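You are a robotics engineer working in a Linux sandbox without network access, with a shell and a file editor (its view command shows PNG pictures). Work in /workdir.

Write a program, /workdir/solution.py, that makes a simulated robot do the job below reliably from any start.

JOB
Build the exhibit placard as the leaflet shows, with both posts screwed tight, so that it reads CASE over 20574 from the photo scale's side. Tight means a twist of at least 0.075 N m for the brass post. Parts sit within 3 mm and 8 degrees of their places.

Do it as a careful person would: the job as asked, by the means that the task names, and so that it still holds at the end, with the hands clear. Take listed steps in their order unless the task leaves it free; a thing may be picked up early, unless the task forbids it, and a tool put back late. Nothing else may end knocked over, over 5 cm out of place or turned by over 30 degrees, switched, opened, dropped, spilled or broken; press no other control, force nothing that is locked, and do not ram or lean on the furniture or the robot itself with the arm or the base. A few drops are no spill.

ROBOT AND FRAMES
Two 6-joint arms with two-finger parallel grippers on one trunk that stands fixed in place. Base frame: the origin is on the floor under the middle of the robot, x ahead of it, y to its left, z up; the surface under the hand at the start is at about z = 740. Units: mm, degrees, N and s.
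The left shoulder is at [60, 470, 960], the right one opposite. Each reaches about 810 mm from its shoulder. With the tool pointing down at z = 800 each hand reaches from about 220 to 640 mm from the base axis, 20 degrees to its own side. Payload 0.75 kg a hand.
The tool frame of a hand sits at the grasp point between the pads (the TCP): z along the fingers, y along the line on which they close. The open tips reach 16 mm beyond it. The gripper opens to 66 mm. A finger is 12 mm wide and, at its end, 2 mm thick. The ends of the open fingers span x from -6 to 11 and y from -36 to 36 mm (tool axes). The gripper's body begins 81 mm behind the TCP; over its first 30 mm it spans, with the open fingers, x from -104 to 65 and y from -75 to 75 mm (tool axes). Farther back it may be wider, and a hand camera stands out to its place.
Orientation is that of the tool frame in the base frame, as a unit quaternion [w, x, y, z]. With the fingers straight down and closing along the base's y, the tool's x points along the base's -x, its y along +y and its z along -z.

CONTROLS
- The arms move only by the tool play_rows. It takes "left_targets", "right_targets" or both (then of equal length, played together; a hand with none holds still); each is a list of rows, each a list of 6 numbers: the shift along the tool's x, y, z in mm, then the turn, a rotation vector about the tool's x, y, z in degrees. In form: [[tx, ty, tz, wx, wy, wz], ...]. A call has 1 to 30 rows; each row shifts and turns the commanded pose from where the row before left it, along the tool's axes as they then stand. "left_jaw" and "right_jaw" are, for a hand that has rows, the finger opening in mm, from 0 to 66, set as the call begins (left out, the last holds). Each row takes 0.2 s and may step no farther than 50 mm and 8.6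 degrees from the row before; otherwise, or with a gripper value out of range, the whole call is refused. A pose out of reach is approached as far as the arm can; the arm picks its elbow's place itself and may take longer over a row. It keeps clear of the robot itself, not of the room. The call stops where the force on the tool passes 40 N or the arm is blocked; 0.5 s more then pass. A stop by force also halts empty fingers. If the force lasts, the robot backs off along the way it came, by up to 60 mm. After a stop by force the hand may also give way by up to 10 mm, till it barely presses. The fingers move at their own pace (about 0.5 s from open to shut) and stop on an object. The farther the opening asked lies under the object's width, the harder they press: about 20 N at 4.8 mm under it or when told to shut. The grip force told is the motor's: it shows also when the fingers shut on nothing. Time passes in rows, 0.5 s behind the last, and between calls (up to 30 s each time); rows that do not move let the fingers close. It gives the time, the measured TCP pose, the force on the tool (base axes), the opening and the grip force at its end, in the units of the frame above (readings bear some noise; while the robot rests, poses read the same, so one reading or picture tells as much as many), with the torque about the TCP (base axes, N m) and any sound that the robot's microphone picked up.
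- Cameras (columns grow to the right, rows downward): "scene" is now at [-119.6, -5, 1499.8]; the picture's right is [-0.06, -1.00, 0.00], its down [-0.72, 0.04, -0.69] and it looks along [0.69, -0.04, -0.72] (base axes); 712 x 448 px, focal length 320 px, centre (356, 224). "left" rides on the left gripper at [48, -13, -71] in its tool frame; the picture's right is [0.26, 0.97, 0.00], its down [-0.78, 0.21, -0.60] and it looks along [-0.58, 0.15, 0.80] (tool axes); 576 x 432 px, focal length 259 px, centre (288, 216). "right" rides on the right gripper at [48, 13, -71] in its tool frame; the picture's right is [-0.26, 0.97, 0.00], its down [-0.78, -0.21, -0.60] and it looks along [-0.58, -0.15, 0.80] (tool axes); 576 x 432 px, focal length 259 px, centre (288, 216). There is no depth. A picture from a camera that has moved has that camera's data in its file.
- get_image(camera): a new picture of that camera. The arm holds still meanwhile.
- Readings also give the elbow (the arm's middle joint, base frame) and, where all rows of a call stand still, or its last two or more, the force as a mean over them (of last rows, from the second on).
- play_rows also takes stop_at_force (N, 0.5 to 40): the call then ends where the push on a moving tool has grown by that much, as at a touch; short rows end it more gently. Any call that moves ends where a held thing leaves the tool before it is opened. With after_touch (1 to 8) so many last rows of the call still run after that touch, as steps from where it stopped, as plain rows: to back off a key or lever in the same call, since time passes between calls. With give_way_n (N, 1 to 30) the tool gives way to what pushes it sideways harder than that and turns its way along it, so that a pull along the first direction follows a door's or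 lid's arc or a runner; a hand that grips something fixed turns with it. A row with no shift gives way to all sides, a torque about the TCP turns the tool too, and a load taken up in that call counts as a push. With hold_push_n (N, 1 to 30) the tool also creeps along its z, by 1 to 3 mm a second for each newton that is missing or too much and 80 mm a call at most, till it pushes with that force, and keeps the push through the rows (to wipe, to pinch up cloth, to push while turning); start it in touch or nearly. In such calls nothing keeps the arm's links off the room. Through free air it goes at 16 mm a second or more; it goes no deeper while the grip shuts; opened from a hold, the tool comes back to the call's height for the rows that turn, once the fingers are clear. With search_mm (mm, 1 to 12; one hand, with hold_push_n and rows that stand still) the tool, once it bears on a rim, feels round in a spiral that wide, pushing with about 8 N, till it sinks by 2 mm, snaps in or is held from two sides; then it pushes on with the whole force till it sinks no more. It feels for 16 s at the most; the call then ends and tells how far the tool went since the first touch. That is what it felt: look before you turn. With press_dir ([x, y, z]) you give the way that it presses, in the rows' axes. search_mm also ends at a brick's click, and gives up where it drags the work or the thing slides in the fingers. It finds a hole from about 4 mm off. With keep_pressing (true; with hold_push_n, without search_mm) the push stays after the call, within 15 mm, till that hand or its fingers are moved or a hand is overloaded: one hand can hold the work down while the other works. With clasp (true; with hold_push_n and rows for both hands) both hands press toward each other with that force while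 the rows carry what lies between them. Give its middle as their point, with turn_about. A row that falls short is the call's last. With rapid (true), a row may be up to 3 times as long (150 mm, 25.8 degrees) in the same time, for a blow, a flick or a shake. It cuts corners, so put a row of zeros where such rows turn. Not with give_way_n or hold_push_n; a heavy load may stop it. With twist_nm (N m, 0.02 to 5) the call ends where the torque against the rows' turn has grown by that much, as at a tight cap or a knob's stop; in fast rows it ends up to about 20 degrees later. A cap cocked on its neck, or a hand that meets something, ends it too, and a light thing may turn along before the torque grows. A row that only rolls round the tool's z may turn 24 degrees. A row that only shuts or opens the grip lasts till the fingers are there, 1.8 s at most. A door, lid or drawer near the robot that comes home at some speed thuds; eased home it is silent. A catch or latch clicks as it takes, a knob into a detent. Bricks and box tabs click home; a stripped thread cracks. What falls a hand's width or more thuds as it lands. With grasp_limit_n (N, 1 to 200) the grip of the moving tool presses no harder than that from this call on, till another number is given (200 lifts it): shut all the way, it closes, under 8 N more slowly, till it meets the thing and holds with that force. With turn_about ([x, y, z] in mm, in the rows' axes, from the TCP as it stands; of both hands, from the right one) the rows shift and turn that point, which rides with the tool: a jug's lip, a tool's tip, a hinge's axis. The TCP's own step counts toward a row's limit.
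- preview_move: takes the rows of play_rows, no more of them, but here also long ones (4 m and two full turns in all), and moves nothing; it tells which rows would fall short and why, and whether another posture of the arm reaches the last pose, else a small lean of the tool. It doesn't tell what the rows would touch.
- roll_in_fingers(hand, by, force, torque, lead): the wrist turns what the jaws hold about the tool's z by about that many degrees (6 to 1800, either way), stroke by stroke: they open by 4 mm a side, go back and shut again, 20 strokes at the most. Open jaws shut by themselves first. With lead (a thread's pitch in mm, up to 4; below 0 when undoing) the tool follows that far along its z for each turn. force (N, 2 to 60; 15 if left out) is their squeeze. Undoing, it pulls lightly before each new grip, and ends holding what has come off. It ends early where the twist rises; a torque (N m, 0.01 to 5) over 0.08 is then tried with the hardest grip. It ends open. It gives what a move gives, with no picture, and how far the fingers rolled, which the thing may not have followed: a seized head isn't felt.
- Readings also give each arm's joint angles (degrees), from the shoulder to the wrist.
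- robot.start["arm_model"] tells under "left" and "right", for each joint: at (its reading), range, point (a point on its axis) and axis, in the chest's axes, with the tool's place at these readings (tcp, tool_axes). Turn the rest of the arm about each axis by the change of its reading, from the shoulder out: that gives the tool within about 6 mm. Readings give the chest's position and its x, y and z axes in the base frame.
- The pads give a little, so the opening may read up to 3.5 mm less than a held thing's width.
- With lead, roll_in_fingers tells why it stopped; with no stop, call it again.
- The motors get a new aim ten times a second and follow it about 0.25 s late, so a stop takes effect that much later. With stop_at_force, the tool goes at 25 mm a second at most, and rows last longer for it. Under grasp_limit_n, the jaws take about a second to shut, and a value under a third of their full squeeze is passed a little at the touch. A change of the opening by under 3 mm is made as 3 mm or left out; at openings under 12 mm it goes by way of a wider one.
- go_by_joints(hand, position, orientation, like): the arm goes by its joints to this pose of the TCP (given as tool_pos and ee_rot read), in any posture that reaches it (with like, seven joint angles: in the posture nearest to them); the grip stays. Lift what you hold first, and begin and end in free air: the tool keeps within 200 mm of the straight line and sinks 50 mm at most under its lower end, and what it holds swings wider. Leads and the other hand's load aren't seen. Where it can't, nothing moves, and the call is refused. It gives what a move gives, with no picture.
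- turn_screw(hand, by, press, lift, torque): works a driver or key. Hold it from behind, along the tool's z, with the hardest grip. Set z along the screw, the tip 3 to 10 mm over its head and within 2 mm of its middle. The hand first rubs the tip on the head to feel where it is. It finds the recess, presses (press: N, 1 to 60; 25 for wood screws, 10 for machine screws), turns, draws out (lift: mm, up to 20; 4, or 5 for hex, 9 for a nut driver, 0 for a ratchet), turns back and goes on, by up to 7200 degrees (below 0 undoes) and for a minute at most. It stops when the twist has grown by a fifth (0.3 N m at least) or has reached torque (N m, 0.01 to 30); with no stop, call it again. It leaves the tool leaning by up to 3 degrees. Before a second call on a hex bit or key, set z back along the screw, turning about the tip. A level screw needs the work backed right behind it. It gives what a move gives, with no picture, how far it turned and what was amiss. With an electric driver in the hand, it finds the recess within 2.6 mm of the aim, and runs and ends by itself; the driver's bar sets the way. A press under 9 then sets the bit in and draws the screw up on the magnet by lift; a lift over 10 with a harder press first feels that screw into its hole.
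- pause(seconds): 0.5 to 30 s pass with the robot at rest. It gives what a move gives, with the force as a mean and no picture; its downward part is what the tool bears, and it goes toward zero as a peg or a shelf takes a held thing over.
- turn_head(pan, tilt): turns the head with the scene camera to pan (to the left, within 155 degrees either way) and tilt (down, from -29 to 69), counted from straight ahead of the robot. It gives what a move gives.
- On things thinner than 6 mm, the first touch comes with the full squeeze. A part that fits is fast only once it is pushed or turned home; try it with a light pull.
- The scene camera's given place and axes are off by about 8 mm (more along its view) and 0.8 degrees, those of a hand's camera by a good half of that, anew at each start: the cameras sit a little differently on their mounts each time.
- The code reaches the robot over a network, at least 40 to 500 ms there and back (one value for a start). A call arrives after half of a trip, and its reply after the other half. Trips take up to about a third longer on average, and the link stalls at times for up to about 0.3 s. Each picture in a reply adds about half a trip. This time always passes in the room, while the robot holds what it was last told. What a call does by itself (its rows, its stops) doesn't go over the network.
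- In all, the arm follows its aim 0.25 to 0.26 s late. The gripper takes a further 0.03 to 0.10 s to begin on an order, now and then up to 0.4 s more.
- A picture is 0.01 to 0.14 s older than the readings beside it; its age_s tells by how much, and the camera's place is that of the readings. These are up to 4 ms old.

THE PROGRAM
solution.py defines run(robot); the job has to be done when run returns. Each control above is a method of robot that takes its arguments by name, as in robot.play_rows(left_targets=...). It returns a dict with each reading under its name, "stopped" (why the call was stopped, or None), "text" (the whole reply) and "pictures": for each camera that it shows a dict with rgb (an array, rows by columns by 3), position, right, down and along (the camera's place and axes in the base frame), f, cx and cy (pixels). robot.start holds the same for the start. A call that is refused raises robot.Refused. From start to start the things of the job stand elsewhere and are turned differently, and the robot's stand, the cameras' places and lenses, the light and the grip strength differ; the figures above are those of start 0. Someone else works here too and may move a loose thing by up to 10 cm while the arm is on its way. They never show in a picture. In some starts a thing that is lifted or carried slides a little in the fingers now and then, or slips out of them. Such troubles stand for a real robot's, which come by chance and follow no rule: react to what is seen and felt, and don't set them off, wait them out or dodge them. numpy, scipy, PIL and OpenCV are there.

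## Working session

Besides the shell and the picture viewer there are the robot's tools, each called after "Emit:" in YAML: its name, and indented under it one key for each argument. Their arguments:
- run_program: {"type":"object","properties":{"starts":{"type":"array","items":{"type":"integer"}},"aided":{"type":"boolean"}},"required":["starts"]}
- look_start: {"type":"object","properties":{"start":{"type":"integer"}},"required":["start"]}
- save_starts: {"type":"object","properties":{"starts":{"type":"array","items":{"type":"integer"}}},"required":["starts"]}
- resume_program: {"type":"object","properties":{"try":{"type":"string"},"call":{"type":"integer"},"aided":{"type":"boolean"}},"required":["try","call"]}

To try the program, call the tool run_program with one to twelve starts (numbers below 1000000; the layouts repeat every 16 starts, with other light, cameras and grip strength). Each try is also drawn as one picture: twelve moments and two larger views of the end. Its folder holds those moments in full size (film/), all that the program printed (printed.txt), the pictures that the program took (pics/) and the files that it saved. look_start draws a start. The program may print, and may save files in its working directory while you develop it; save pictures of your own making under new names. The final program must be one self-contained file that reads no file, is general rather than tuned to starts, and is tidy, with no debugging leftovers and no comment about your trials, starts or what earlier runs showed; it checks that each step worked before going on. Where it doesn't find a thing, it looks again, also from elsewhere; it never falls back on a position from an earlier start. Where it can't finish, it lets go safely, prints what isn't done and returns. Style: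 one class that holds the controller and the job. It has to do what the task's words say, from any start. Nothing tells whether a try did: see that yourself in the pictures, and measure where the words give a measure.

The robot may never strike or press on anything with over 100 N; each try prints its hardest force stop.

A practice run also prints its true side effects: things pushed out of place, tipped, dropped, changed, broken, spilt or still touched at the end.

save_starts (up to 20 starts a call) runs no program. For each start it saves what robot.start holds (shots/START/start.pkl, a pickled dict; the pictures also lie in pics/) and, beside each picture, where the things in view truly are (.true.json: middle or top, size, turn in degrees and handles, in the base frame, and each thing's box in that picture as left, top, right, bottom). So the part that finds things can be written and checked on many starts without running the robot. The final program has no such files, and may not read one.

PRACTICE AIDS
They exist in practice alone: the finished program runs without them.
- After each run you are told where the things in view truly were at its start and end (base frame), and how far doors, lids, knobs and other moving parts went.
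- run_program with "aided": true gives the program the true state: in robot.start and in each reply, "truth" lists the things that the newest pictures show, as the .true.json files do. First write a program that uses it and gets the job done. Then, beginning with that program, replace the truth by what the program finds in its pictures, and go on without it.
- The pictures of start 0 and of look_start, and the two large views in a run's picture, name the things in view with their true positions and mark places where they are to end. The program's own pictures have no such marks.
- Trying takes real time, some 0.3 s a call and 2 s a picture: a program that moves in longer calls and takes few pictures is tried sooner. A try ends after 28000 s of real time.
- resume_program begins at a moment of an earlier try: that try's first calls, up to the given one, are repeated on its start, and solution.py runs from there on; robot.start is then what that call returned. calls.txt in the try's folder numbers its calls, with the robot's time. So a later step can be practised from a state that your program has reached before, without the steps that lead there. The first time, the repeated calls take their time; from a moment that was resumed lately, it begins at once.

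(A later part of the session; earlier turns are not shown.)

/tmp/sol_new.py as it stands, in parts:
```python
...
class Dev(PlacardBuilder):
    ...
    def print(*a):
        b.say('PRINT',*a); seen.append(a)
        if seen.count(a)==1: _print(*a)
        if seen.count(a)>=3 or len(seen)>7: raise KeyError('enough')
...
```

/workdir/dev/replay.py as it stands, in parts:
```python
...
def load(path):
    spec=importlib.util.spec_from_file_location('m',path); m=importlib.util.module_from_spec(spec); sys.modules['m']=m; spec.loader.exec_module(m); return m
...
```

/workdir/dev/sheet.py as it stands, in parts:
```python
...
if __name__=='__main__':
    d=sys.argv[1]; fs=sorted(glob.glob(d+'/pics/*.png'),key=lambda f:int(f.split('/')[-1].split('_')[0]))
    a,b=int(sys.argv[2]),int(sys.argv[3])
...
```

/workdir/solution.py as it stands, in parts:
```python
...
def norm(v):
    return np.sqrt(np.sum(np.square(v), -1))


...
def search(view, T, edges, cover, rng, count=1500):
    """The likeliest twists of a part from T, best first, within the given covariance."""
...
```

Emit:
run_program:
  starts: [196,197,198,199,200,201,202,203,204,205,206,207]
  aided: false

```text
start 196: the program ran to its end; ended at 2061 s after 1023 calls; force stops 0; side effects: none; picture: runs/028_start196/film.png
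truly, at the start (base frame, mm): placard base middle [527.0, 56.0, 754.0], turned -92.0 degrees; number tile middle [566.0, 374.0, 765.0], turned -155.0 degrees; number tile middle [387.0, 80.0, 765.0], turned 60.0 degrees; number tile middle [419.0, 145.0, 765.0], turned -34.0 degrees; number tile middle [429.0, 195.0, 765.0], turned -47.0 degrees; number tile middle [560.0, 281.0, 765.0], turned -160.0 degrees; letter tile middle [320.0, 317.0, 765.0], turned -134.0 degrees; letter tile middle [499.0, 531.0, 765.0], turned 13.0 degrees; letter tile middle [306.0, 376.0, 765.0], turned -66.0 degrees; letter tile middle [705.0, 329.0, 765.0], turned -62.0 degrees; letter rail middle [337.0, 47.0, 749.0], turned -89.0 degrees; title bar middle [631.0, 130.0, 758.0], turned -90.0 degrees; photo scale middle [317.0, -236.0, 748.0], turned -73.0 degrees; brass post middle [468.0, -231.0, 812.0], turned -84.0 degrees; brass post middle [474.0, -290.0, 812.0], turned -84.0 degrees; tile block middle [450.0, 365.0, 748.0], turned -90.0 degrees
truly, at the end (base frame, mm): placard base middle [526.0, 55.0, 754.0], turned -92.0 degrees; number tile middle [550.0, 151.0, 777.0], turned -92.0 degrees; number tile middle [548.0, 102.0, 777.0], turned -92.0 degrees; number tile middle [546.0, 54.0, 777.0], turned -93.0 degrees; number tile middle [544.0, 7.0, 777.0], turned -92.0 degrees; number tile middle [543.0, -41.0, 777.0], turned -93.0 degrees; letter tile middle [550.0, 127.0, 837.0], turned -92.0 degrees; letter tile middle [548.0, 79.0, 837.0], turned -91.0 degrees; letter tile middle [546.0, 30.0, 837.0], turned -91.0 degrees; letter tile middle [545.0, -16.0, 837.0], turned -93.0 degrees; letter rail middle [547.0, 55.0, 815.0], turned -92.0 degrees; title bar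 middle [546.0, 54.0, 884.0], turned 88.0 degrees; photo scale middle [497.0, 56.0, 772.0], turned -92.0 degrees; brass post middle [551.0, 193.0, 822.0], turned -139.0 degrees; brass post middle [541.0, -83.0, 822.0], turned -139.0 degrees; powder jar middle [365.0, -505.0, 763.0], turned -90.0 degrees
Setback: the rail is not where it was.
The placard is built.

start 197: the program ran to its end; ended at 1596 s after 810 calls; force stops 0; side effects: none; picture: runs/028_start197/film.png
truly, at the start (base frame, mm): placard base middle [454.0, 48.0, 754.0], turned -90.0 degrees; number tile middle [339.0, 449.0, 765.0], turned 61.0 degrees; number tile middle [490.0, 530.0, 765.0], turned 154.0 degrees; number tile middle [284.0, 183.0, 765.0], turned 143.0 degrees; number tile middle [644.0, 331.0, 765.0], turned 100.0 degrees; number tile middle [589.0, 293.0, 765.0], turned -53.0 degrees; letter tile middle [735.0, 340.0, 765.0], turned 66.0 degrees; letter tile middle [330.0, 334.0, 765.0], turned 60.0 degrees; letter tile middle [409.0, 522.0, 765.0], turned 164.0 degrees; letter tile middle [374.0, 163.0, 765.0], turned -89.0 degrees; letter rail middle [340.0, 70.0, 749.0], turned -90.0 degrees; title bar middle [569.0, 62.0, 758.0], turned -100.0 degrees; photo scale middle [314.0, -245.0, 748.0], turned -96.0 degrees; brass post middle [587.0, -166.0, 812.0], turned -74.0 degrees; brass post middle [604.0, -224.0, 812.0], turned -74.0 degrees; tile block middle [450.0, 365.0, 748.0], turned -90.0 degrees
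truly, at the end (base frame, mm): placard base middle [453.0, 48.0, 754.0], turned -91.0 degrees; number tile middle [474.0, 143.0, 777.0], turned -90.0 degrees; number tile middle [474.0, 95.0, 777.0], turned -90.0 degrees; number tile middle [474.0, 48.0, 777.0], turned -91.0 degrees; number tile middle [473.0, 0.0, 777.0], turned -91.0 degrees; number tile middle [473.0, -49.0, 777.0], turned -91.0 degrees; letter tile middle [475.0, 119.0, 837.0], turned -90.0 degrees; letter tile middle [475.0, 71.0, 837.0], turned -91.0 degrees; letter tile middle [474.0, 23.0, 837.0], turned -90.0 degrees; letter tile middle [473.0, -25.0, 837.0], turned -90.0 degrees; letter rail middle [474.0, 47.0, 815.0], turned -91.0 degrees; title bar middle [474.0, 47.0, 884.0], turned -91.0 degrees; photo scale middle [424.0, 48.0, 772.0], turned -91.0 degrees; brass post middle [475.0, 186.0, 822.0], turned -31.0 degrees; brass post middle [471.0, -90.0, 822.0], turned -96.0 degrees; powder jar middle [365.0, -505.0, 763.0], turned -90.0 degrees
The placard is built.

start 198: the program ran to its end; ended at 1962 s after 874 calls; force stops 0; side effects: none; picture: runs/028_start198/film.png
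truly, at the start (base frame, mm): placard base middle [443.0, -56.0, 754.0], turned -84.0 degrees; number tile middle [316.0, 337.0, 765.0], turned 150.0 degrees; number tile middle [292.0, 286.0, 765.0], turned 103.0 degrees; number tile middle [371.0, 414.0, 765.0], turned -9.0 degrees; number tile middle [613.0, 377.0, 765.0], turned -18.0 degrees; number tile middle [433.0, 407.0, 765.0], turned 63.0 degrees; letter tile middle [339.0, 152.0, 765.0], turned 4.0 degrees; letter tile middle [288.0, 228.0, 765.0], turned -134.0 degrees; letter tile middle [303.0, 413.0, 765.0], turned 69.0 degrees; letter tile middle [691.0, 320.0, 765.0], turned 90.0 degrees; letter rail middle [299.0, -39.0, 749.0], turned -95.0 degrees; title bar middle [606.0, -189.0, 758.0], turned 103.0 degrees; photo scale middle [280.0, -351.0, 748.0], turned 98.0 degrees; brass post middle [405.0, -330.0, 812.0], turned -77.0 degrees; brass post middle [419.0, -389.0, 812.0], turned -77.0 degrees; tile block middle [450.0, 265.0, 748.0], turned -90.0 degrees
truly, at the end (base frame, mm): placard base middle [441.0, -56.0, 754.0], turned -84.0 degrees; number tile middle [451.0, 42.0, 777.0], turned -84.0 degrees; number tile middle [456.0, -5.0, 777.0], turned -84.0 degrees; number tile middle [461.0, -54.0, 777.0], turned -84.0 degrees; number tile middle [467.0, -101.0, 777.0], turned -83.0 degrees; number tile middle [472.0, -149.0, 777.0], turned -84.0 degrees; letter tile middle [454.0, 18.0, 837.0], turned -84.0 degrees; letter tile middle [459.0, -29.0, 837.0], turned -84.0 degrees; letter tile middle [465.0, -77.0, 837.0], turned -83.0 degrees; letter tile middle [470.0, -125.0, 837.0], turned -83.0 degrees; letter rail middle [462.0, -53.0, 815.0], turned -84.0 degrees; title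 bar middle [460.0, -54.0, 884.0], turned 96.0 degrees; photo scale middle [412.0, -60.0, 772.0], turned 96.0 degrees; brass post middle [446.0, 83.0, 822.0], turned 173.0 degrees; brass post middle [476.0, -191.0, 822.0], turned -80.0 degrees; powder jar middle [365.0, -605.0, 763.0], turned -90.0 degrees
The placard is built.

start 199: the program ran to its end; ended at 1627 s after 832 calls; force stops 0; side effects: none; picture: runs/028_start199/film.png
truly, at the start (base frame, mm): placard base middle [448.0, -9.0, 754.0], turned -94.0 degrees; number tile middle [298.0, 254.0, 765.0], turned -172.0 degrees; number tile middle [596.0, 232.0, 765.0], turned 149.0 degrees; number tile middle [629.0, 370.0, 765.0], turned -73.0 degrees; number tile middle [300.0, 351.0, 765.0], turned -132.0 degrees; number tile middle [618.0, 148.0, 765.0], turned 159.0 degrees; letter tile middle [499.0, 416.0, 765.0], turned 36.0 degrees; letter tile middle [572.0, 293.0, 765.0], turned -49.0 degrees; letter tile middle [297.0, 192.0, 765.0], turned 167.0 degrees; letter tile middle [628.0, 65.0, 765.0], turned 83.0 degrees; letter rail middle [292.0, -18.0, 749.0], turned -99.0 degrees; title bar middle [559.0, -10.0, 758.0], turned -91.0 degrees; photo scale middle [323.0, -325.0, 748.0], turned 120.0 degrees; brass post middle [445.0, -335.0, 812.0], turned -57.0 degrees; brass post middle [478.0, -385.0, 812.0], turned -57.0 degrees; tile block middle [450.0, 265.0, 748.0], turned -90.0 degrees
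truly, at the end (base frame, mm): placard base middle [448.0, -9.0, 754.0], turned -94.0 degrees; number tile middle [475.0, 85.0, 777.0], turned -94.0 degrees; number tile middle [472.0, 38.0, 777.0], turned -94.0 degrees; number tile middle [468.0, -11.0, 777.0], turned -94.0 degrees; number tile middle [465.0, -59.0, 777.0], turned -94.0 degrees; number tile middle [460.0, -105.0, 777.0], turned -94.0 degrees; letter tile middle [474.0, 61.0, 837.0], turned -94.0 degrees; letter tile middle [470.0, 14.0, 837.0], turned -93.0 degrees; letter tile middle [467.0, -34.0, 837.0], turned -93.0 degrees; letter tile middle [464.0, -81.0, 837.0], turned -94.0 degrees; letter rail middle [468.0, -10.0, 815.0], turned -94.0 degrees; title bar middle [468.0, -10.0, 884.0], turned -94.0 degrees; photo scale middle [419.0, -8.0, 772.0], turned 86.0 degrees; brass post middle [477.0, 127.0, 822.0], turned -153.0 degrees; brass post middle [458.0, -148.0, 822.0], turned -87.0 degrees; powder jar middle [365.0, -605.0, 763.0], turned -90.0 degrees
The placard is built.

start 200: the program ran to its end; ended at 1527 s after 786 calls; force stops 0; side effects: none; picture: runs/028_start200/film.png
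truly, at the start (base frame, mm): placard base middle [418.0, 63.0, 754.0], turned -81.0 degrees; number tile middle [318.0, 456.0, 765.0], turned 128.0 degrees; number tile middle [563.0, 141.0, 765.0], turned -23.0 degrees; number tile middle [591.0, 332.0, 765.0], turned -155.0 degrees; number tile middle [291.0, 268.0, 765.0], turned -101.0 degrees; number tile middle [320.0, 330.0, 765.0], turned -92.0 degrees; letter tile middle [671.0, 406.0, 765.0], turned 177.0 degrees; letter tile middle [580.0, 387.0, 765.0], turned -139.0 degrees; letter tile middle [497.0, 501.0, 765.0], turned 24.0 degrees; letter tile middle [613.0, 216.0, 765.0], turned -177.0 degrees; letter rail middle [290.0, -44.0, 749.0], turned -92.0 degrees; title bar middle [613.0, -69.0, 758.0], turned -88.0 degrees; photo scale middle [401.0, -314.0, 748.0], turned -84.0 degrees; brass post middle [502.0, -220.0, 812.0], turned -100.0 degrees; brass post middle [492.0, -280.0, 812.0], turned -100.0 degrees; post block middle [499.0, -252.0, 758.0], turned -100.0 degrees
truly, at the end (base frame, mm): placard base middle [418.0, 63.0, 754.0], turned -81.0 degrees; number tile middle [422.0, 161.0, 777.0], turned -81.0 degrees; number tile middle [431.0, 113.0, 777.0], turned -81.0 degrees; number tile middle [438.0, 65.0, 777.0], turned -81.0 degrees; number tile middle [445.0, 18.0, 777.0], turned -81.0 degrees; number tile middle [453.0, -30.0, 777.0], turned -81.0 degrees; letter tile middle [427.0, 135.0, 837.0], turned -81.0 degrees; letter tile middle [433.0, 88.0, 837.0], turned -81.0 degrees; letter tile middle [441.0, 40.0, 837.0], turned -82.0 degrees; letter tile middle [449.0, -7.0, 837.0], turned -81.0 degrees; letter rail middle [437.0, 65.0, 815.0], turned -81.0 degrees; title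 bar middle [438.0, 66.0, 884.0], turned -81.0 degrees; photo scale middle [389.0, 57.0, 772.0], turned -81.0 degrees; brass post middle [416.0, 202.0, 822.0], turned -137.0 degrees; brass post middle [458.0, -71.0, 822.0], turned -118.0 degrees; powder jar middle [365.0, -505.0, 763.0], turned -90.0 degrees
Setback: the title is not where it was.
The placard is built.

start 201: the program ran to its end; ended at 2033 s after 921 calls; force stops 0; side effects: none; picture: runs/028_start201/film.png
truly, at the start (base frame, mm): placard base middle [459.0, -39.0, 754.0], turned -89.0 degrees; number tile middle [588.0, 369.0, 765.0], turned -116.0 degrees; number tile middle [388.0, 207.0, 772.0], turned -90.0 degrees; number tile middle [638.0, 301.0, 765.0], turned -43.0 degrees; number tile middle [331.0, 163.0, 765.0], turned -158.0 degrees; number tile middle [567.0, 179.0, 765.0], turned -15.0 degrees; letter tile middle [443.0, 440.0, 765.0], turned -96.0 degrees; letter tile middle [318.0, 334.0, 765.0], turned -158.0 degrees; letter tile middle [300.0, 94.0, 765.0], turned 156.0 degrees; letter tile middle [315.0, 245.0, 765.0], turned 159.0 degrees; letter rail middle [306.0, -120.0, 749.0], turned -79.0 degrees; title bar middle [615.0, -53.0, 758.0], turned 88.0 degrees; photo scale middle [398.0, -326.0, 748.0], turned -83.0 degrees; brass post middle [569.0, -314.0, 812.0], turned -57.0 degrees; brass post middle [601.0, -364.0, 812.0], turned -57.0 degrees; tile block middle [450.0, 265.0, 748.0], turned -90.0 degrees
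truly, at the end (base frame, mm): placard base middle [459.0, -38.0, 754.0], turned -89.0 degrees; number tile middle [478.0, 59.0, 777.0], turned -89.0 degrees; number tile middle [479.0, 9.0, 777.0], turned -89.0 degrees; number tile middle [480.0, -39.0, 777.0], turned -89.0 degrees; number tile middle [481.0, -86.0, 777.0], turned -89.0 degrees; number tile middle [482.0, -133.0, 777.0], turned -89.0 degrees; letter tile middle [479.0, 36.0, 837.0], turned -89.0 degrees; letter tile middle [479.0, -13.0, 837.0], turned -89.0 degrees; letter tile middle [481.0, -61.0, 837.0], turned -89.0 degrees; letter tile middle [481.0, -109.0, 837.0], turned -89.0 degrees; letter rail middle [480.0, -37.0, 815.0], turned -89.0 degrees; title bar middle [480.0, -38.0, 884.0], turned 91.0 degrees; photo scale middle [430.0, -40.0, 772.0], turned -89.0 degrees; brass post middle [476.0, 100.0, 822.0], turned -110.0 degrees; brass post middle [483.0, -176.0, 822.0], turned -64.0 degrees; powder jar middle [365.0, -605.0, 763.0], turned -90.0 degrees
Setback: the post has slid in the fingers.
Setback: the right arm was stopped on its way.
Setback: the title is not where it was.
The placard is built.

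start 202: the program ran to its end; ended at 2042 s after 930 calls; force stops 0; side effects: none; picture: runs/028_start202/film.png
truly, at the start (base frame, mm): placard base middle [496.0, 85.0, 754.0], turned -88.0 degrees; number tile middle [354.0, 235.0, 765.0], turned -158.0 degrees; number tile middle [638.0, 422.0, 765.0], turned 15.0 degrees; number tile middle [305.0, 417.0, 765.0], turned -33.0 degrees; number tile middle [577.0, 322.0, 765.0], turned -38.0 degrees; number tile middle [578.0, 441.0, 765.0], turned 105.0 degrees; letter tile middle [294.0, 243.0, 765.0], turned 153.0 degrees; letter tile middle [633.0, 327.0, 765.0], turned -98.0 degrees; letter tile middle [628.0, 234.0, 765.0], turned -21.0 degrees; letter tile middle [608.0, 79.0, 765.0], turned 81.0 degrees; letter rail middle [374.0, -3.0, 749.0], turned -92.0 degrees; title bar middle [637.0, -137.0, 758.0], turned -86.0 degrees; photo scale middle [400.0, -270.0, 748.0], turned -135.0 degrees; brass post middle [530.0, -144.0, 812.0], turned -86.0 degrees; brass post middle [535.0, -204.0, 812.0], turned -86.0 degrees; tile block middle [450.0, 365.0, 748.0], turned -90.0 degrees
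truly, at the end (base frame, mm): placard base middle [495.0, 84.0, 754.0], turned -89.0 degrees; number tile middle [513.0, 181.0, 777.0], turned -89.0 degrees; number tile middle [514.0, 132.0, 777.0], turned -89.0 degrees; number tile middle [515.0, 85.0, 777.0], turned -89.0 degrees; number tile middle [516.0, 36.0, 777.0], turned -89.0 degrees; number tile middle [516.0, -12.0, 777.0], turned -89.0 degrees; letter tile middle [515.0, 156.0, 837.0], turned -89.0 degrees; letter tile middle [516.0, 107.0, 837.0], turned -89.0 degrees; letter tile middle [516.0, 59.0, 837.0], turned -89.0 degrees; letter tile middle [517.0, 11.0, 837.0], turned -89.0 degrees; letter rail middle [515.0, 84.0, 815.0], turned -89.0 degrees; title bar middle [515.0, 84.0, 884.0], turned -89.0 degrees; photo scale middle [465.0, 83.0, 772.0], turned 91.0 degrees; brass post middle [513.0, 222.0, 822.0], turned -132.0 degrees; brass post middle [517.0, -54.0, 822.0], turned -119.0 degrees; powder jar middle [365.0, -505.0, 763.0], turned -90.0 degrees
Setback: the scale has slipped out.
The placard is built.

start 203: the program ran to its end; ended at 1823 s after 781 calls; force stops 0; side effects: none; picture: runs/028_start203/film.png
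truly, at the start (base frame, mm): placard base middle [436.0, 20.0, 754.0], turned -92.0 degrees; number tile middle [575.0, 259.0, 765.0], turned 129.0 degrees; number tile middle [690.0, 400.0, 765.0], turned -74.0 degrees; number tile middle [616.0, 70.0, 765.0], turned -38.0 degrees; number tile middle [471.0, 498.0, 765.0], turned -39.0 degrees; number tile middle [329.0, 222.0, 765.0], turned 38.0 degrees; letter tile middle [715.0, 279.0, 765.0], turned 124.0 degrees; letter tile middle [288.0, 171.0, 765.0], turned -134.0 degrees; letter tile middle [641.0, 142.0, 765.0], turned -120.0 degrees; letter tile middle [318.0, 288.0, 765.0], turned -73.0 degrees; letter rail middle [340.0, 20.0, 749.0], turned -90.0 degrees; title bar middle [556.0, 33.0, 758.0], turned 84.0 degrees; photo scale middle [417.0, -314.0, 748.0], turned 51.0 degrees; brass post middle [547.0, -232.0, 812.0], turned -78.0 degrees; brass post middle [559.0, -290.0, 812.0], turned -78.0 degrees; tile block middle [450.0, 315.0, 748.0], turned -90.0 degrees
truly, at the end (base frame, mm): placard base middle [434.0, 19.0, 754.0], turned -93.0 degrees; number tile middle [459.0, 114.0, 777.0], turned -93.0 degrees; number tile middle [457.0, 65.0, 777.0], turned -93.0 degrees; number tile middle [454.0, 18.0, 777.0], turned -93.0 degrees; number tile middle [451.0, -30.0, 777.0], turned -93.0 degrees; number tile middle [449.0, -78.0, 777.0], turned -93.0 degrees; letter tile middle [458.0, 89.0, 837.0], turned -93.0 degrees; letter tile middle [456.0, 41.0, 837.0], turned -93.0 degrees; letter tile middle [453.0, -6.0, 837.0], turned -92.0 degrees; letter tile middle [451.0, -54.0, 837.0], turned -92.0 degrees; letter rail middle [454.0, 18.0, 815.0], turned -93.0 degrees; title bar middle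 [454.0, 18.0, 884.0], turned 87.0 degrees; photo scale middle [405.0, 20.0, 772.0], turned 88.0 degrees; brass post middle [461.0, 156.0, 822.0], turned -14.0 degrees; brass post middle [447.0, -120.0, 822.0], turned -74.0 degrees; powder jar middle [365.0, -555.0, 763.0], turned -90.0 degrees
Setback: the rail is not where it was.
The placard is built.

start 204: the program ran to its end; ended at 1985 s after 824 calls; force stops 0; side effects: none; picture: runs/028_start204/film.png
truly, at the start (base frame, mm): placard base middle [438.0, -41.0, 754.0], turned -89.0 degrees; number tile middle [584.0, 237.0, 765.0], turned -61.0 degrees; number tile middle [433.0, 466.0, 765.0], turned -14.0 degrees; number tile middle [334.0, 225.0, 765.0], turned -42.0 degrees; number tile middle [279.0, 98.0, 765.0], turned -164.0 degrees; number tile middle [327.0, 310.0, 765.0], turned 175.0 degrees; letter tile middle [530.0, 395.0, 765.0], turned -72.0 degrees; letter tile middle [274.0, 285.0, 765.0], turned -80.0 degrees; letter tile middle [327.0, 350.0, 765.0], turned -16.0 degrees; letter tile middle [449.0, 417.0, 765.0], turned -157.0 degrees; letter rail middle [340.0, -34.0, 749.0], turned -89.0 degrees; title bar middle [559.0, -68.0, 758.0], turned -82.0 degrees; photo scale middle [323.0, -328.0, 748.0], turned -65.0 degrees; brass post middle [454.0, -303.0, 812.0], turned -91.0 degrees; brass post middle [453.0, -363.0, 812.0], turned -91.0 degrees; tile block middle [450.0, 265.0, 748.0], turned -90.0 degrees
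truly, at the end (base frame, mm): placard base middle [437.0, -40.0, 754.0], turned -89.0 degrees; number tile middle [455.0, 57.0, 777.0], turned -88.0 degrees; number tile middle [456.0, 7.0, 777.0], turned -88.0 degrees; number tile middle [458.0, -39.0, 777.0], turned -89.0 degrees; number tile middle [459.0, -87.0, 777.0], turned -89.0 degrees; number tile middle [460.0, -135.0, 777.0], turned -89.0 degrees; letter tile middle [457.0, 33.0, 837.0], turned -88.0 degrees; letter tile middle [458.0, -16.0, 837.0], turned -88.0 degrees; letter tile middle [459.0, -63.0, 837.0], turned -89.0 degrees; letter tile middle [460.0, -111.0, 837.0], turned -89.0 degrees; letter rail middle [458.0, -39.0, 815.0], turned -89.0 degrees; title bar middle [458.0, -39.0, 884.0], turned -89.0 degrees; photo scale middle [409.0, -41.0, 772.0], turned -89.0 degrees; brass post middle [454.0, 98.0, 822.0], turned -147.0 degrees; brass post middle [460.0, -178.0, 822.0], turned -84.0 degrees; powder jar middle [365.0, -605.0, 763.0], turned -90.0 degrees
The placard is built.

start 205: the program ran to its end; ended at 1665 s after 864 calls; force stops 0; side effects: none; picture: runs/028_start205/film.png
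truly, at the start (base frame, mm): placard base middle [432.0, -35.0, 754.0], turned -87.0 degrees; number tile middle [493.0, 415.0, 765.0], turned -131.0 degrees; number tile middle [279.0, -41.0, 765.0], turned -93.0 degrees; number tile middle [587.0, 154.0, 765.0], turned -148.0 degrees; number tile middle [657.0, 250.0, 765.0], turned 18.0 degrees; number tile middle [331.0, 355.0, 765.0], turned -5.0 degrees; letter tile middle [639.0, 368.0, 765.0], turned 82.0 degrees; letter tile middle [286.0, 197.0, 765.0], turned 114.0 degrees; letter tile middle [285.0, 272.0, 765.0], turned -59.0 degrees; letter tile middle [645.0, 179.0, 765.0], turned -118.0 degrees; letter rail middle [340.0, -30.0, 749.0], turned -90.0 degrees; title bar middle [585.0, -59.0, 758.0], turned -94.0 degrees; photo scale middle [328.0, -306.0, 748.0], turned -126.0 degrees; brass post middle [557.0, -270.0, 812.0], turned -98.0 degrees; brass post middle [549.0, -330.0, 812.0], turned -98.0 degrees; tile block middle [450.0, 265.0, 748.0], turned -90.0 degrees
truly, at the end (base frame, mm): placard base middle [431.0, -35.0, 754.0], turned -86.0 degrees; number tile middle [446.0, 62.0, 777.0], turned -86.0 degrees; number tile middle [448.0, 14.0, 777.0], turned -86.0 degrees; number tile middle [451.0, -34.0, 777.0], turned -87.0 degrees; number tile middle [455.0, -82.0, 777.0], turned -86.0 degrees; number tile middle [458.0, -129.0, 777.0], turned -86.0 degrees; letter tile middle [448.0, 38.0, 837.0], turned -86.0 degrees; letter tile middle [451.0, -10.0, 837.0], turned -86.0 degrees; letter tile middle [454.0, -56.0, 837.0], turned -87.0 degrees; letter tile middle [457.0, -104.0, 837.0], turned -86.0 degrees; letter rail middle [452.0, -33.0, 815.0], turned -86.0 degrees;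 title bar middle [452.0, -33.0, 884.0], turned -86.0 degrees; photo scale middle [402.0, -37.0, 772.0], turned -86.0 degrees; brass post middle [443.0, 104.0, 822.0], turned -144.0 degrees; brass post middle [460.0, -172.0, 822.0], turned -99.0 degrees; powder jar middle [365.0, -605.0, 763.0], turned -90.0 degrees
truly, parts that move: brown mailer right inner wall turns from 90 (shut) to 0 (open) degrees: -0 at the start, -0 to -0 on the way, -0 at the end
Setback: the rail is not where it was.
The placard is built.

start 206: the program ran to its end; ended at 1781 s after 866 calls; force stops 0; side effects: none; picture: runs/028_start206/film.png
truly, at the start (base frame, mm): placard base middle [429.0, -71.0, 754.0], turned -91.0 degrees; number tile middle [592.0, 212.0, 765.0], turned -111.0 degrees; number tile middle [476.0, 355.0, 765.0], turned -27.0 degrees; number tile middle [605.0, 57.0, 765.0], turned -10.0 degrees; number tile middle [235.0, 223.0, 765.0], turned -163.0 degrees; number tile middle [611.0, -94.0, 765.0], turned 104.0 degrees; letter tile middle [244.0, 264.0, 765.0], turned 0.0 degrees; letter tile middle [573.0, 263.0, 765.0], turned -179.0 degrees; letter tile middle [395.0, 344.0, 765.0], turned -99.0 degrees; letter tile middle [510.0, 185.0, 765.0], turned -16.0 degrees; letter rail middle [261.0, -108.0, 749.0], turned -76.0 degrees; title bar middle [521.0, -77.0, 758.0], turned -88.0 degrees; photo scale middle [339.0, -406.0, 748.0], turned 89.0 degrees; brass post middle [477.0, -328.0, 812.0], turned -87.0 degrees; brass post middle [480.0, -388.0, 812.0], turned -87.0 degrees; tile block middle [400.0, 215.0, 748.0], turned -90.0 degrees
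truly, at the end (base frame, mm): placard base middle [429.0, -71.0, 754.0], turned -91.0 degrees; number tile middle [452.0, 25.0, 777.0], turned -91.0 degrees; number tile middle [451.0, -23.0, 777.0], turned -91.0 degrees; number tile middle [450.0, -72.0, 777.0], turned -91.0 degrees; number tile middle [449.0, -120.0, 777.0], turned -91.0 degrees; number tile middle [447.0, -167.0, 777.0], turned -91.0 degrees; letter tile middle [452.0, 2.0, 837.0], turned -91.0 degrees; letter tile middle [451.0, -46.0, 837.0], turned -91.0 degrees; letter tile middle [450.0, -94.0, 837.0], turned -91.0 degrees; letter tile middle [449.0, -142.0, 837.0], turned -91.0 degrees; letter rail middle [450.0, -70.0, 815.0], turned -91.0 degrees; title bar middle [450.0, -71.0, 884.0], turned -91.0 degrees; photo scale middle [401.0, -70.0, 772.0], turned 89.0 degrees; brass post middle [452.0, 67.0, 822.0], turned -176.0 degrees; brass post middle [446.0, -209.0, 822.0], turned -90.0 degrees; swab carton middle [345.0, 590.0, 750.0], turned -6.0 degrees
The placard is built.

start 207: the program ran to its end; ended at 2114 s after 1011 calls; force stops 0; side effects: none; picture: runs/028_start207/film.png
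truly, at the start (base frame, mm): placard base middle [459.0, -105.0, 754.0], turned -95.0 degrees; number tile middle [529.0, 93.0, 765.0], turned 23.0 degrees; number tile middle [330.0, 250.0, 765.0], turned -163.0 degrees; number tile middle [473.0, 359.0, 765.0], turned -118.0 degrees; number tile middle [294.0, 157.0, 765.0], turned -121.0 degrees; number tile middle [512.0, 157.0, 772.0], turned -90.0 degrees; letter tile middle [376.0, 418.0, 765.0], turned 74.0 degrees; letter tile middle [263.0, 230.0, 765.0], turned 88.0 degrees; letter tile middle [683.0, 209.0, 765.0], turned -167.0 degrees; letter tile middle [571.0, 337.0, 765.0], turned -7.0 degrees; letter rail middle [339.0, -91.0, 749.0], turned -84.0 degrees; title bar middle [582.0, -96.0, 758.0], turned 91.0 degrees; photo scale middle [377.0, -442.0, 748.0], turned -3.0 degrees; brass post middle [527.0, -317.0, 812.0], turned -102.0 degrees; brass post middle [515.0, -376.0, 812.0], turned -102.0 degrees; tile block middle [450.0, 215.0, 748.0], turned -90.0 degrees
truly, at the end (base frame, mm): placard base middle [459.0, -104.0, 754.0], turned -95.0 degrees; number tile middle [488.0, -10.0, 777.0], turned -95.0 degrees; number tile middle [484.0, -58.0, 777.0], turned -95.0 degrees; number tile middle [479.0, -106.0, 777.0], turned -95.0 degrees; number tile middle [475.0, -154.0, 777.0], turned -94.0 degrees; number tile middle [472.0, -201.0, 777.0], turned -95.0 degrees; letter tile middle [487.0, -35.0, 837.0], turned -95.0 degrees; letter tile middle [482.0, -81.0, 837.0], turned -95.0 degrees; letter tile middle [478.0, -129.0, 837.0], turned -95.0 degrees; letter tile middle [475.0, -177.0, 837.0], turned -95.0 degrees; letter rail middle [480.0, -106.0, 815.0], turned -95.0 degrees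; title bar middle [479.0, -105.0, 884.0], turned 85.0 degrees; photo scale middle [430.0, -101.0, 772.0], turned 86.0 degrees; brass post middle [490.0, 32.0, 822.0], turned 179.0 degrees; brass post middle [468.0, -243.0, 822.0], turned 131.0 degrees; swab carton middle [395.0, 590.0, 750.0], turned -6.0 degrees
Setback: the title is not where it was.
The placard is built.
```

```bash
cd /workdir && cp solution.py dev/plain_028.py && ls runs/028_start201 && ls runs/028_start201/film && cat > dev/verify.py <<'E'
# python3 dev/verify.py NNN : end-state errors in the placard base's frame
import sys,glob,re,numpy as np
for d in sorted(glob.glob('/workdir/runs/%s_start*'%sys.argv[1])):
    txt=''.join(open(f).read() for f in glob.glob(d+'/*.txt') if 'calls' not in f)
    m=re.search(r'truly, at the end[^:]*: (.*)',txt)
    if not m: print(d,'no truth'); continue
    th=[(n.strip(),np.array(eval(p)),float(a)) for n,p,a in re.findall(r'([a-z ]+) middle (\[.*?\]), turned (-?[\d.]+)',m.group(1))]
    _,c,yaw=th[0]; a=np.radians(yaw); R=np.array([[np.cos(a),np.sin(a),0],[-np.sin(a),np.cos(a),0],[0,0,1]])
    want={'number tile':[(48*(i-2),20,23) for i in range(5)],'letter tile':[(48*(i-1.5),20,83) for i in range(4)],'letter rail':[(0,20,61)],'title bar':[(0,20,130)],'photo scale':[(0,-29,18)],'brass post':[(-138,20,68),(138,20,68)]}
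    worst=[]; 
    for k,W in want.items():
        L=[t for t in th if t[0]==k]
        if k=='brass post': L.sort(key=lambda t:-t[1][1])
        if len(L)!=len(W): worst.append((99,k,'count')); continue
        for (n,p,y),w in zip(L,W):
            e=R@(p-c)-w; per=360 if 'tile' in k else 180; dy=0 if 'post' in k else (y-yaw+per/2)%per-per/2
            worst.append((max(np.linalg.norm(e),abs(dy)*3/8),k,np.round(e,1).tolist(),dy))
    print(d[-8:],max(worst))
E
python3 dev/verify.py 028
```

```text
calls.txt
film
film.png
pics
printed.txt
solution.py
00_0s.png
01_46s.png
02_122s.png
03_204s.png
04_312s.png
05_486s.png
06_747s.png
07_882s.png
08_1089s.png
09_1345s.png
10_1744s.png
11_2033s.png
/workdir/runs/028_start196 no truth
/workdir/runs/028_start197 no truth
/workdir/runs/028_start198 no truth
/workdir/runs/028_start199 no truth
/workdir/runs/028_start200 no truth
/workdir/runs/028_start201 no truth
/workdir/runs/028_start202 no truth
/workdir/runs/028_start203 no truth
/workdir/runs/028_start204 no truth
/workdir/runs/028_start205 no truth
/workdir/runs/028_start206 no truth
/workdir/runs/028_start207 no truth
```

View /workdir/runs/028_start202/film.png

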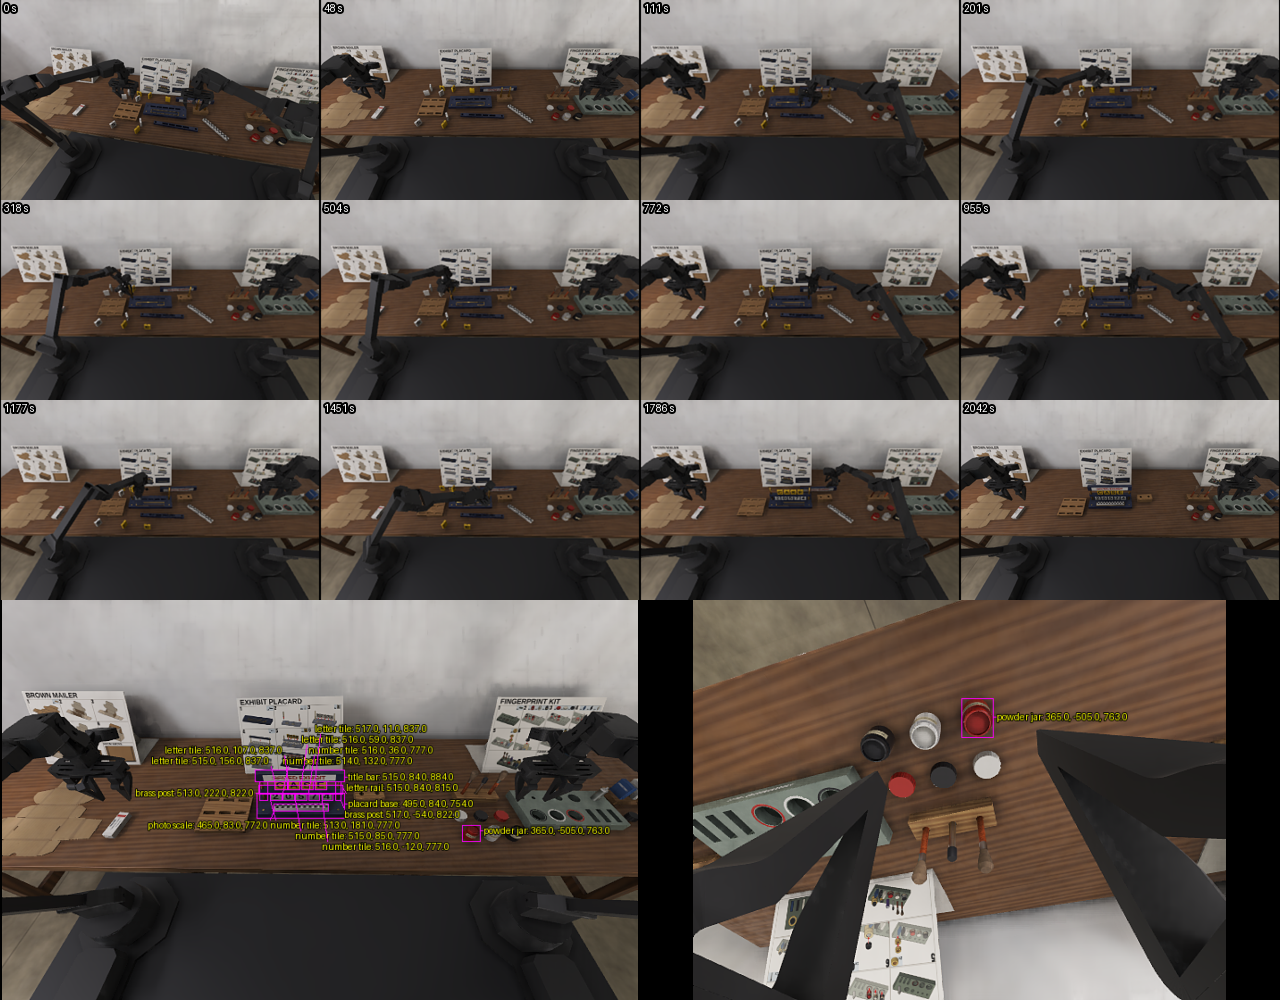

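```bash
cd /workdir && ls runs/028_start201/pics | tail -4; ls runs/028_start201/pics | wc -l; cat > dev/ends.py <<'E'
# python3 dev/ends.py NNN : the last two hand pictures of each run
import sys,glob,numpy as np,cv2
tiles=[]
for d in sorted(glob.glob('/workdir/runs/%s_start*'%sys.argv[1])):
    P=sorted(glob.glob(d+'/pics/*.png')+glob.glob(d+'/pics/*.jpg'),key=lambda f:int(f.split('/')[-1].split('_')[0]))
    ims=[cv2.resize(cv2.imread(f),(320,240),interpolation=cv2.INTER_AREA) for f in P[-2:]]
    im=np.hstack(ims); cv2.putText(im,d.split('start')[1],(4,20),0,.7,(0,255,0),2); tiles.append(im)
while len(tiles)%2: tiles.append(tiles[0]*0)
cv2.imwrite('/workdir/v/ends.png',np.vstack([np.hstack(tiles[i:i+2]) for i in range(0,len(tiles),2)]))
E
python3 dev/ends.py 028; grep -n -i -E "reach|block|stopped" runs/028_start201/calls.txt | head -5 | cut -c1-400; tail -3 runs/028_start201/calls.txt | cut -c1-300
```

```text
984_right.json
984_right.png
986_right.json
986_right.png
448
919 2025.4 s play_rows
920 2025.7 s get_image
921 2033.2 s play_rows
```

View /workdir/v/ends.png

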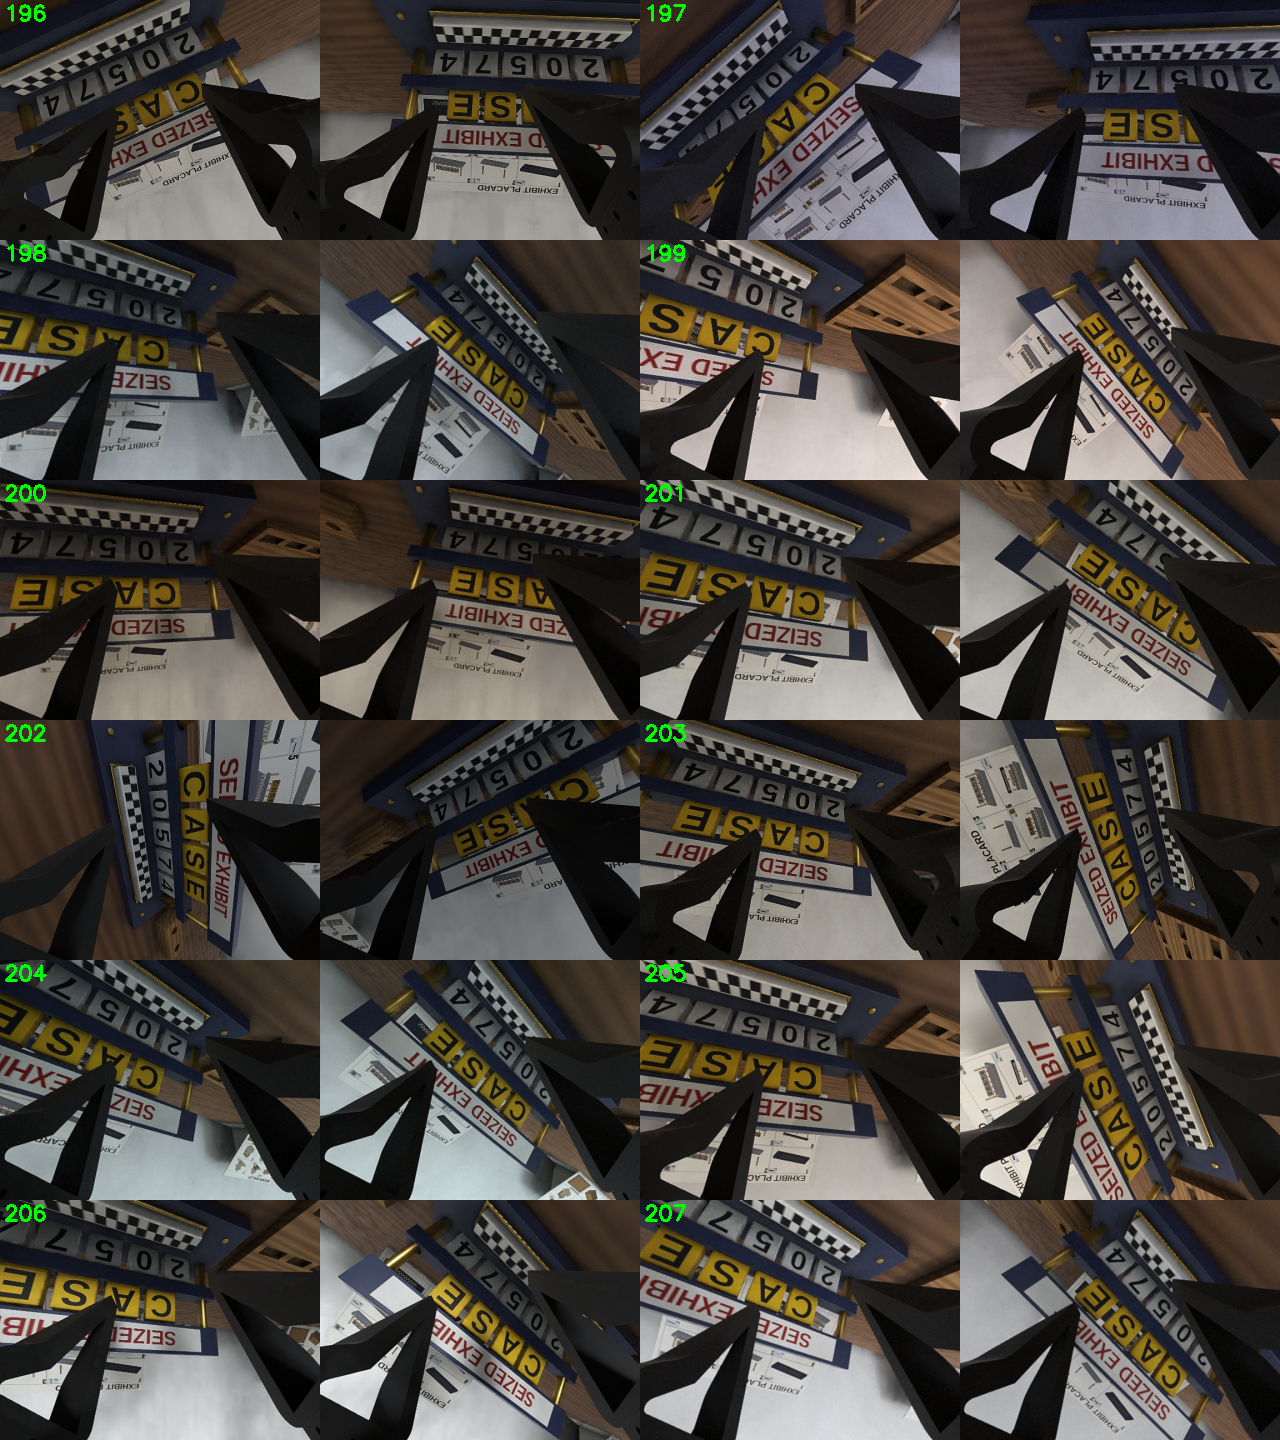

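```bash
cd /workdir && cat runs/028_start201/printed.txt; awk '{print $4}' runs/028_start201/calls.txt | sort | uniq -c; ls runs/028_start201/pics | grep scene | grep png | sort -n | tr '\n' ' '; cat runs/028_start201/pics/$(ls runs/028_start201/pics | grep scene.json | sort -n | sed -n 3p) | head -c 600; cat dev/show.py; grep -n -i "not\|reach" runs/028_start201/calls.txt | head
```

```text
Setback: the post has slid in the fingers.
Setback: the right arm was stopped on its way.
Setback: the title is not where it was.
The placard is built.
    221 get_image
     19 go_by_joints
    680 play_rows
      1 turn_head
000_scene.png 030_scene.png 104_scene.png 399_scene.png 895_scene.png {"position": [-123.3, -0.0, 1494.1], "right": [-0.0008, -1.0, 0.0], "down": [-0.7657, 0.0006, -0.6433], "along": [0.6433, -0.0005, -0.7657], "f": 297.4, "cx": 356.0, "cy": 224.0, "age_s": 0.018}# python3 dev/show.py RUN n1,n2,.. | a-b  [cols] [scale]: pictures with their fits
import sys,pickle,numpy as np,cv2
run=sys.argv[1]; st,log=pickle.load(open(f'/workdir/runs/{run}/log.pkl','rb')); fits=pickle.load(open(f'/workdir/runs/{run}/fits.pkl','rb'))
if '-' in sys.argv[2]: a,b=map(int,sys.argv[2].split('-')); ns=[n for n in range(a,min(b,len(log))+1) if log[n-1][0]=='get_image']
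else: ns=list(map(int,sys.argv[2].split(',')))
cols=int(sys.argv[3]) if len(sys.argv)>3 else 3; k=float(sys.argv[4]) if len(sys.argv)>4 else 1; ims=[]
for n in ns:
    name,a,r=log[n-1]; im=cv2.resize(r['pictures'][a['camera']]['rgb'][:,:,::-1],None,fx=k,fy=k,interpolation=cv2.INTER_CUBIC)
    for f in fits:
        if f['n']==n and len(sys.argv)<6:
            for u,i in zip(((f['uv']+.5)*k-.5)[::1 if k>=1 else 2],f['agrees'][::1 if k>=1 else 2]): cv2.circle(im,tuple(np.round(u*8).astype(int).tolist()),4,(0,255,0) if i else (255,0,255),-1,cv2.LINE_AA,3)
    if a['camera']!='scene': im=np.ascontiguousarray(im[::-1,::-1])
    cv2.putText(im,f"{n} {a['camera']}",(4,14),0,.5,(0,255,255)); ims.append(im)
h=max(i.shape[0] for i in ims); w=max(i.shape[1] for i in ims); W=np.zeros((h*((len(ims)+cols-1)//cols),w*min(cols,len(ims)),3),np.uint8)
for i,im in enumerate(ims): W[i//cols*h:,i%cols*w:][:im.shape[0],:im.shape[1]]=im
cv2.imwrite('/workdir/v/a.png',W); print(ns)
```

```bash
cd /workdir && python3 - <<'E'
import glob,json,cv2,numpy as np
P=sorted(glob.glob('runs/028_start201/pics/*.png'),key=lambda f:int(f.split('/')[-1].split('_')[0]))
i=[k for k,f in enumerate(P) if '399_scene' in f][0]
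ims=[]
for f in P[i-5:i+1]:
    j=json.load(open(f[:-3]+'json')); print(f[-14:],j['position'],j['along'])
    im=cv2.resize(cv2.imread(f),(420,315),interpolation=cv2.INTER_AREA); cv2.putText(im,f.split('/')[-1],(4,20),0,.6,(0,255,0),1); ims.append(im)
cv2.imwrite('v/a.png',np.vstack([np.hstack(ims[:3]),np.hstack(ims[3:])]))
E
sed -n 352,385p runs/028_start201/calls.txt | tr '\n' ';'
```

```text
s/365_left.png [431.1, 106.4, 884.0] [0.5913, -0.0921, -0.8012]
s/373_left.png [429.6, 105.0, 883.8] [0.5909, -0.0991, -0.8007]
/386_right.png [530.0, -160.9, 883.6] [0.2854, 0.7135, -0.6399]
/388_right.png [539.8, -154.8, 848.9] [0.2645, 0.7165, -0.6456]
/395_right.png [542.3, -138.7, 886.9] [0.245, 0.7239, -0.6449]
/399_scene.png [-123.3, -0.0, 1494.1] [0.6433, -0.0005, -0.7657]
352 899.0 s get_image;353 904.8 s play_rows;354 909.4 s play_rows;355 909.7 s get_image;356 914.7 s play_rows;357 919.1 s play_rows;358 919.5 s get_image;359 928.3 s play_rows;360 928.6 s get_image;361 931.9 s play_rows;362 932.1 s get_image;363 934.8 s play_rows;364 936.0 s play_rows;365 937.2 s play_rows;366 939.2 s play_rows;367 942.2 s play_rows;368 942.5 s get_image;369 947.7 s play_rows;370 951.9 s play_rows;371 952.2 s get_image;372 954.6 s play_rows;373 956.4 s play_rows;374 957.6 s play_rows;375 959.4 s play_rows;376 961.9 s play_rows;377 975.4 s play_rows;378 981.6 s play_rows;379 982.0 s get_image;380 984.2 s play_rows;381 984.5 s get_image;382 986.3 s play_rows;383 987.5 s play_rows;384 989.5 s play_rows;385 992.8 s play_rows;
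```

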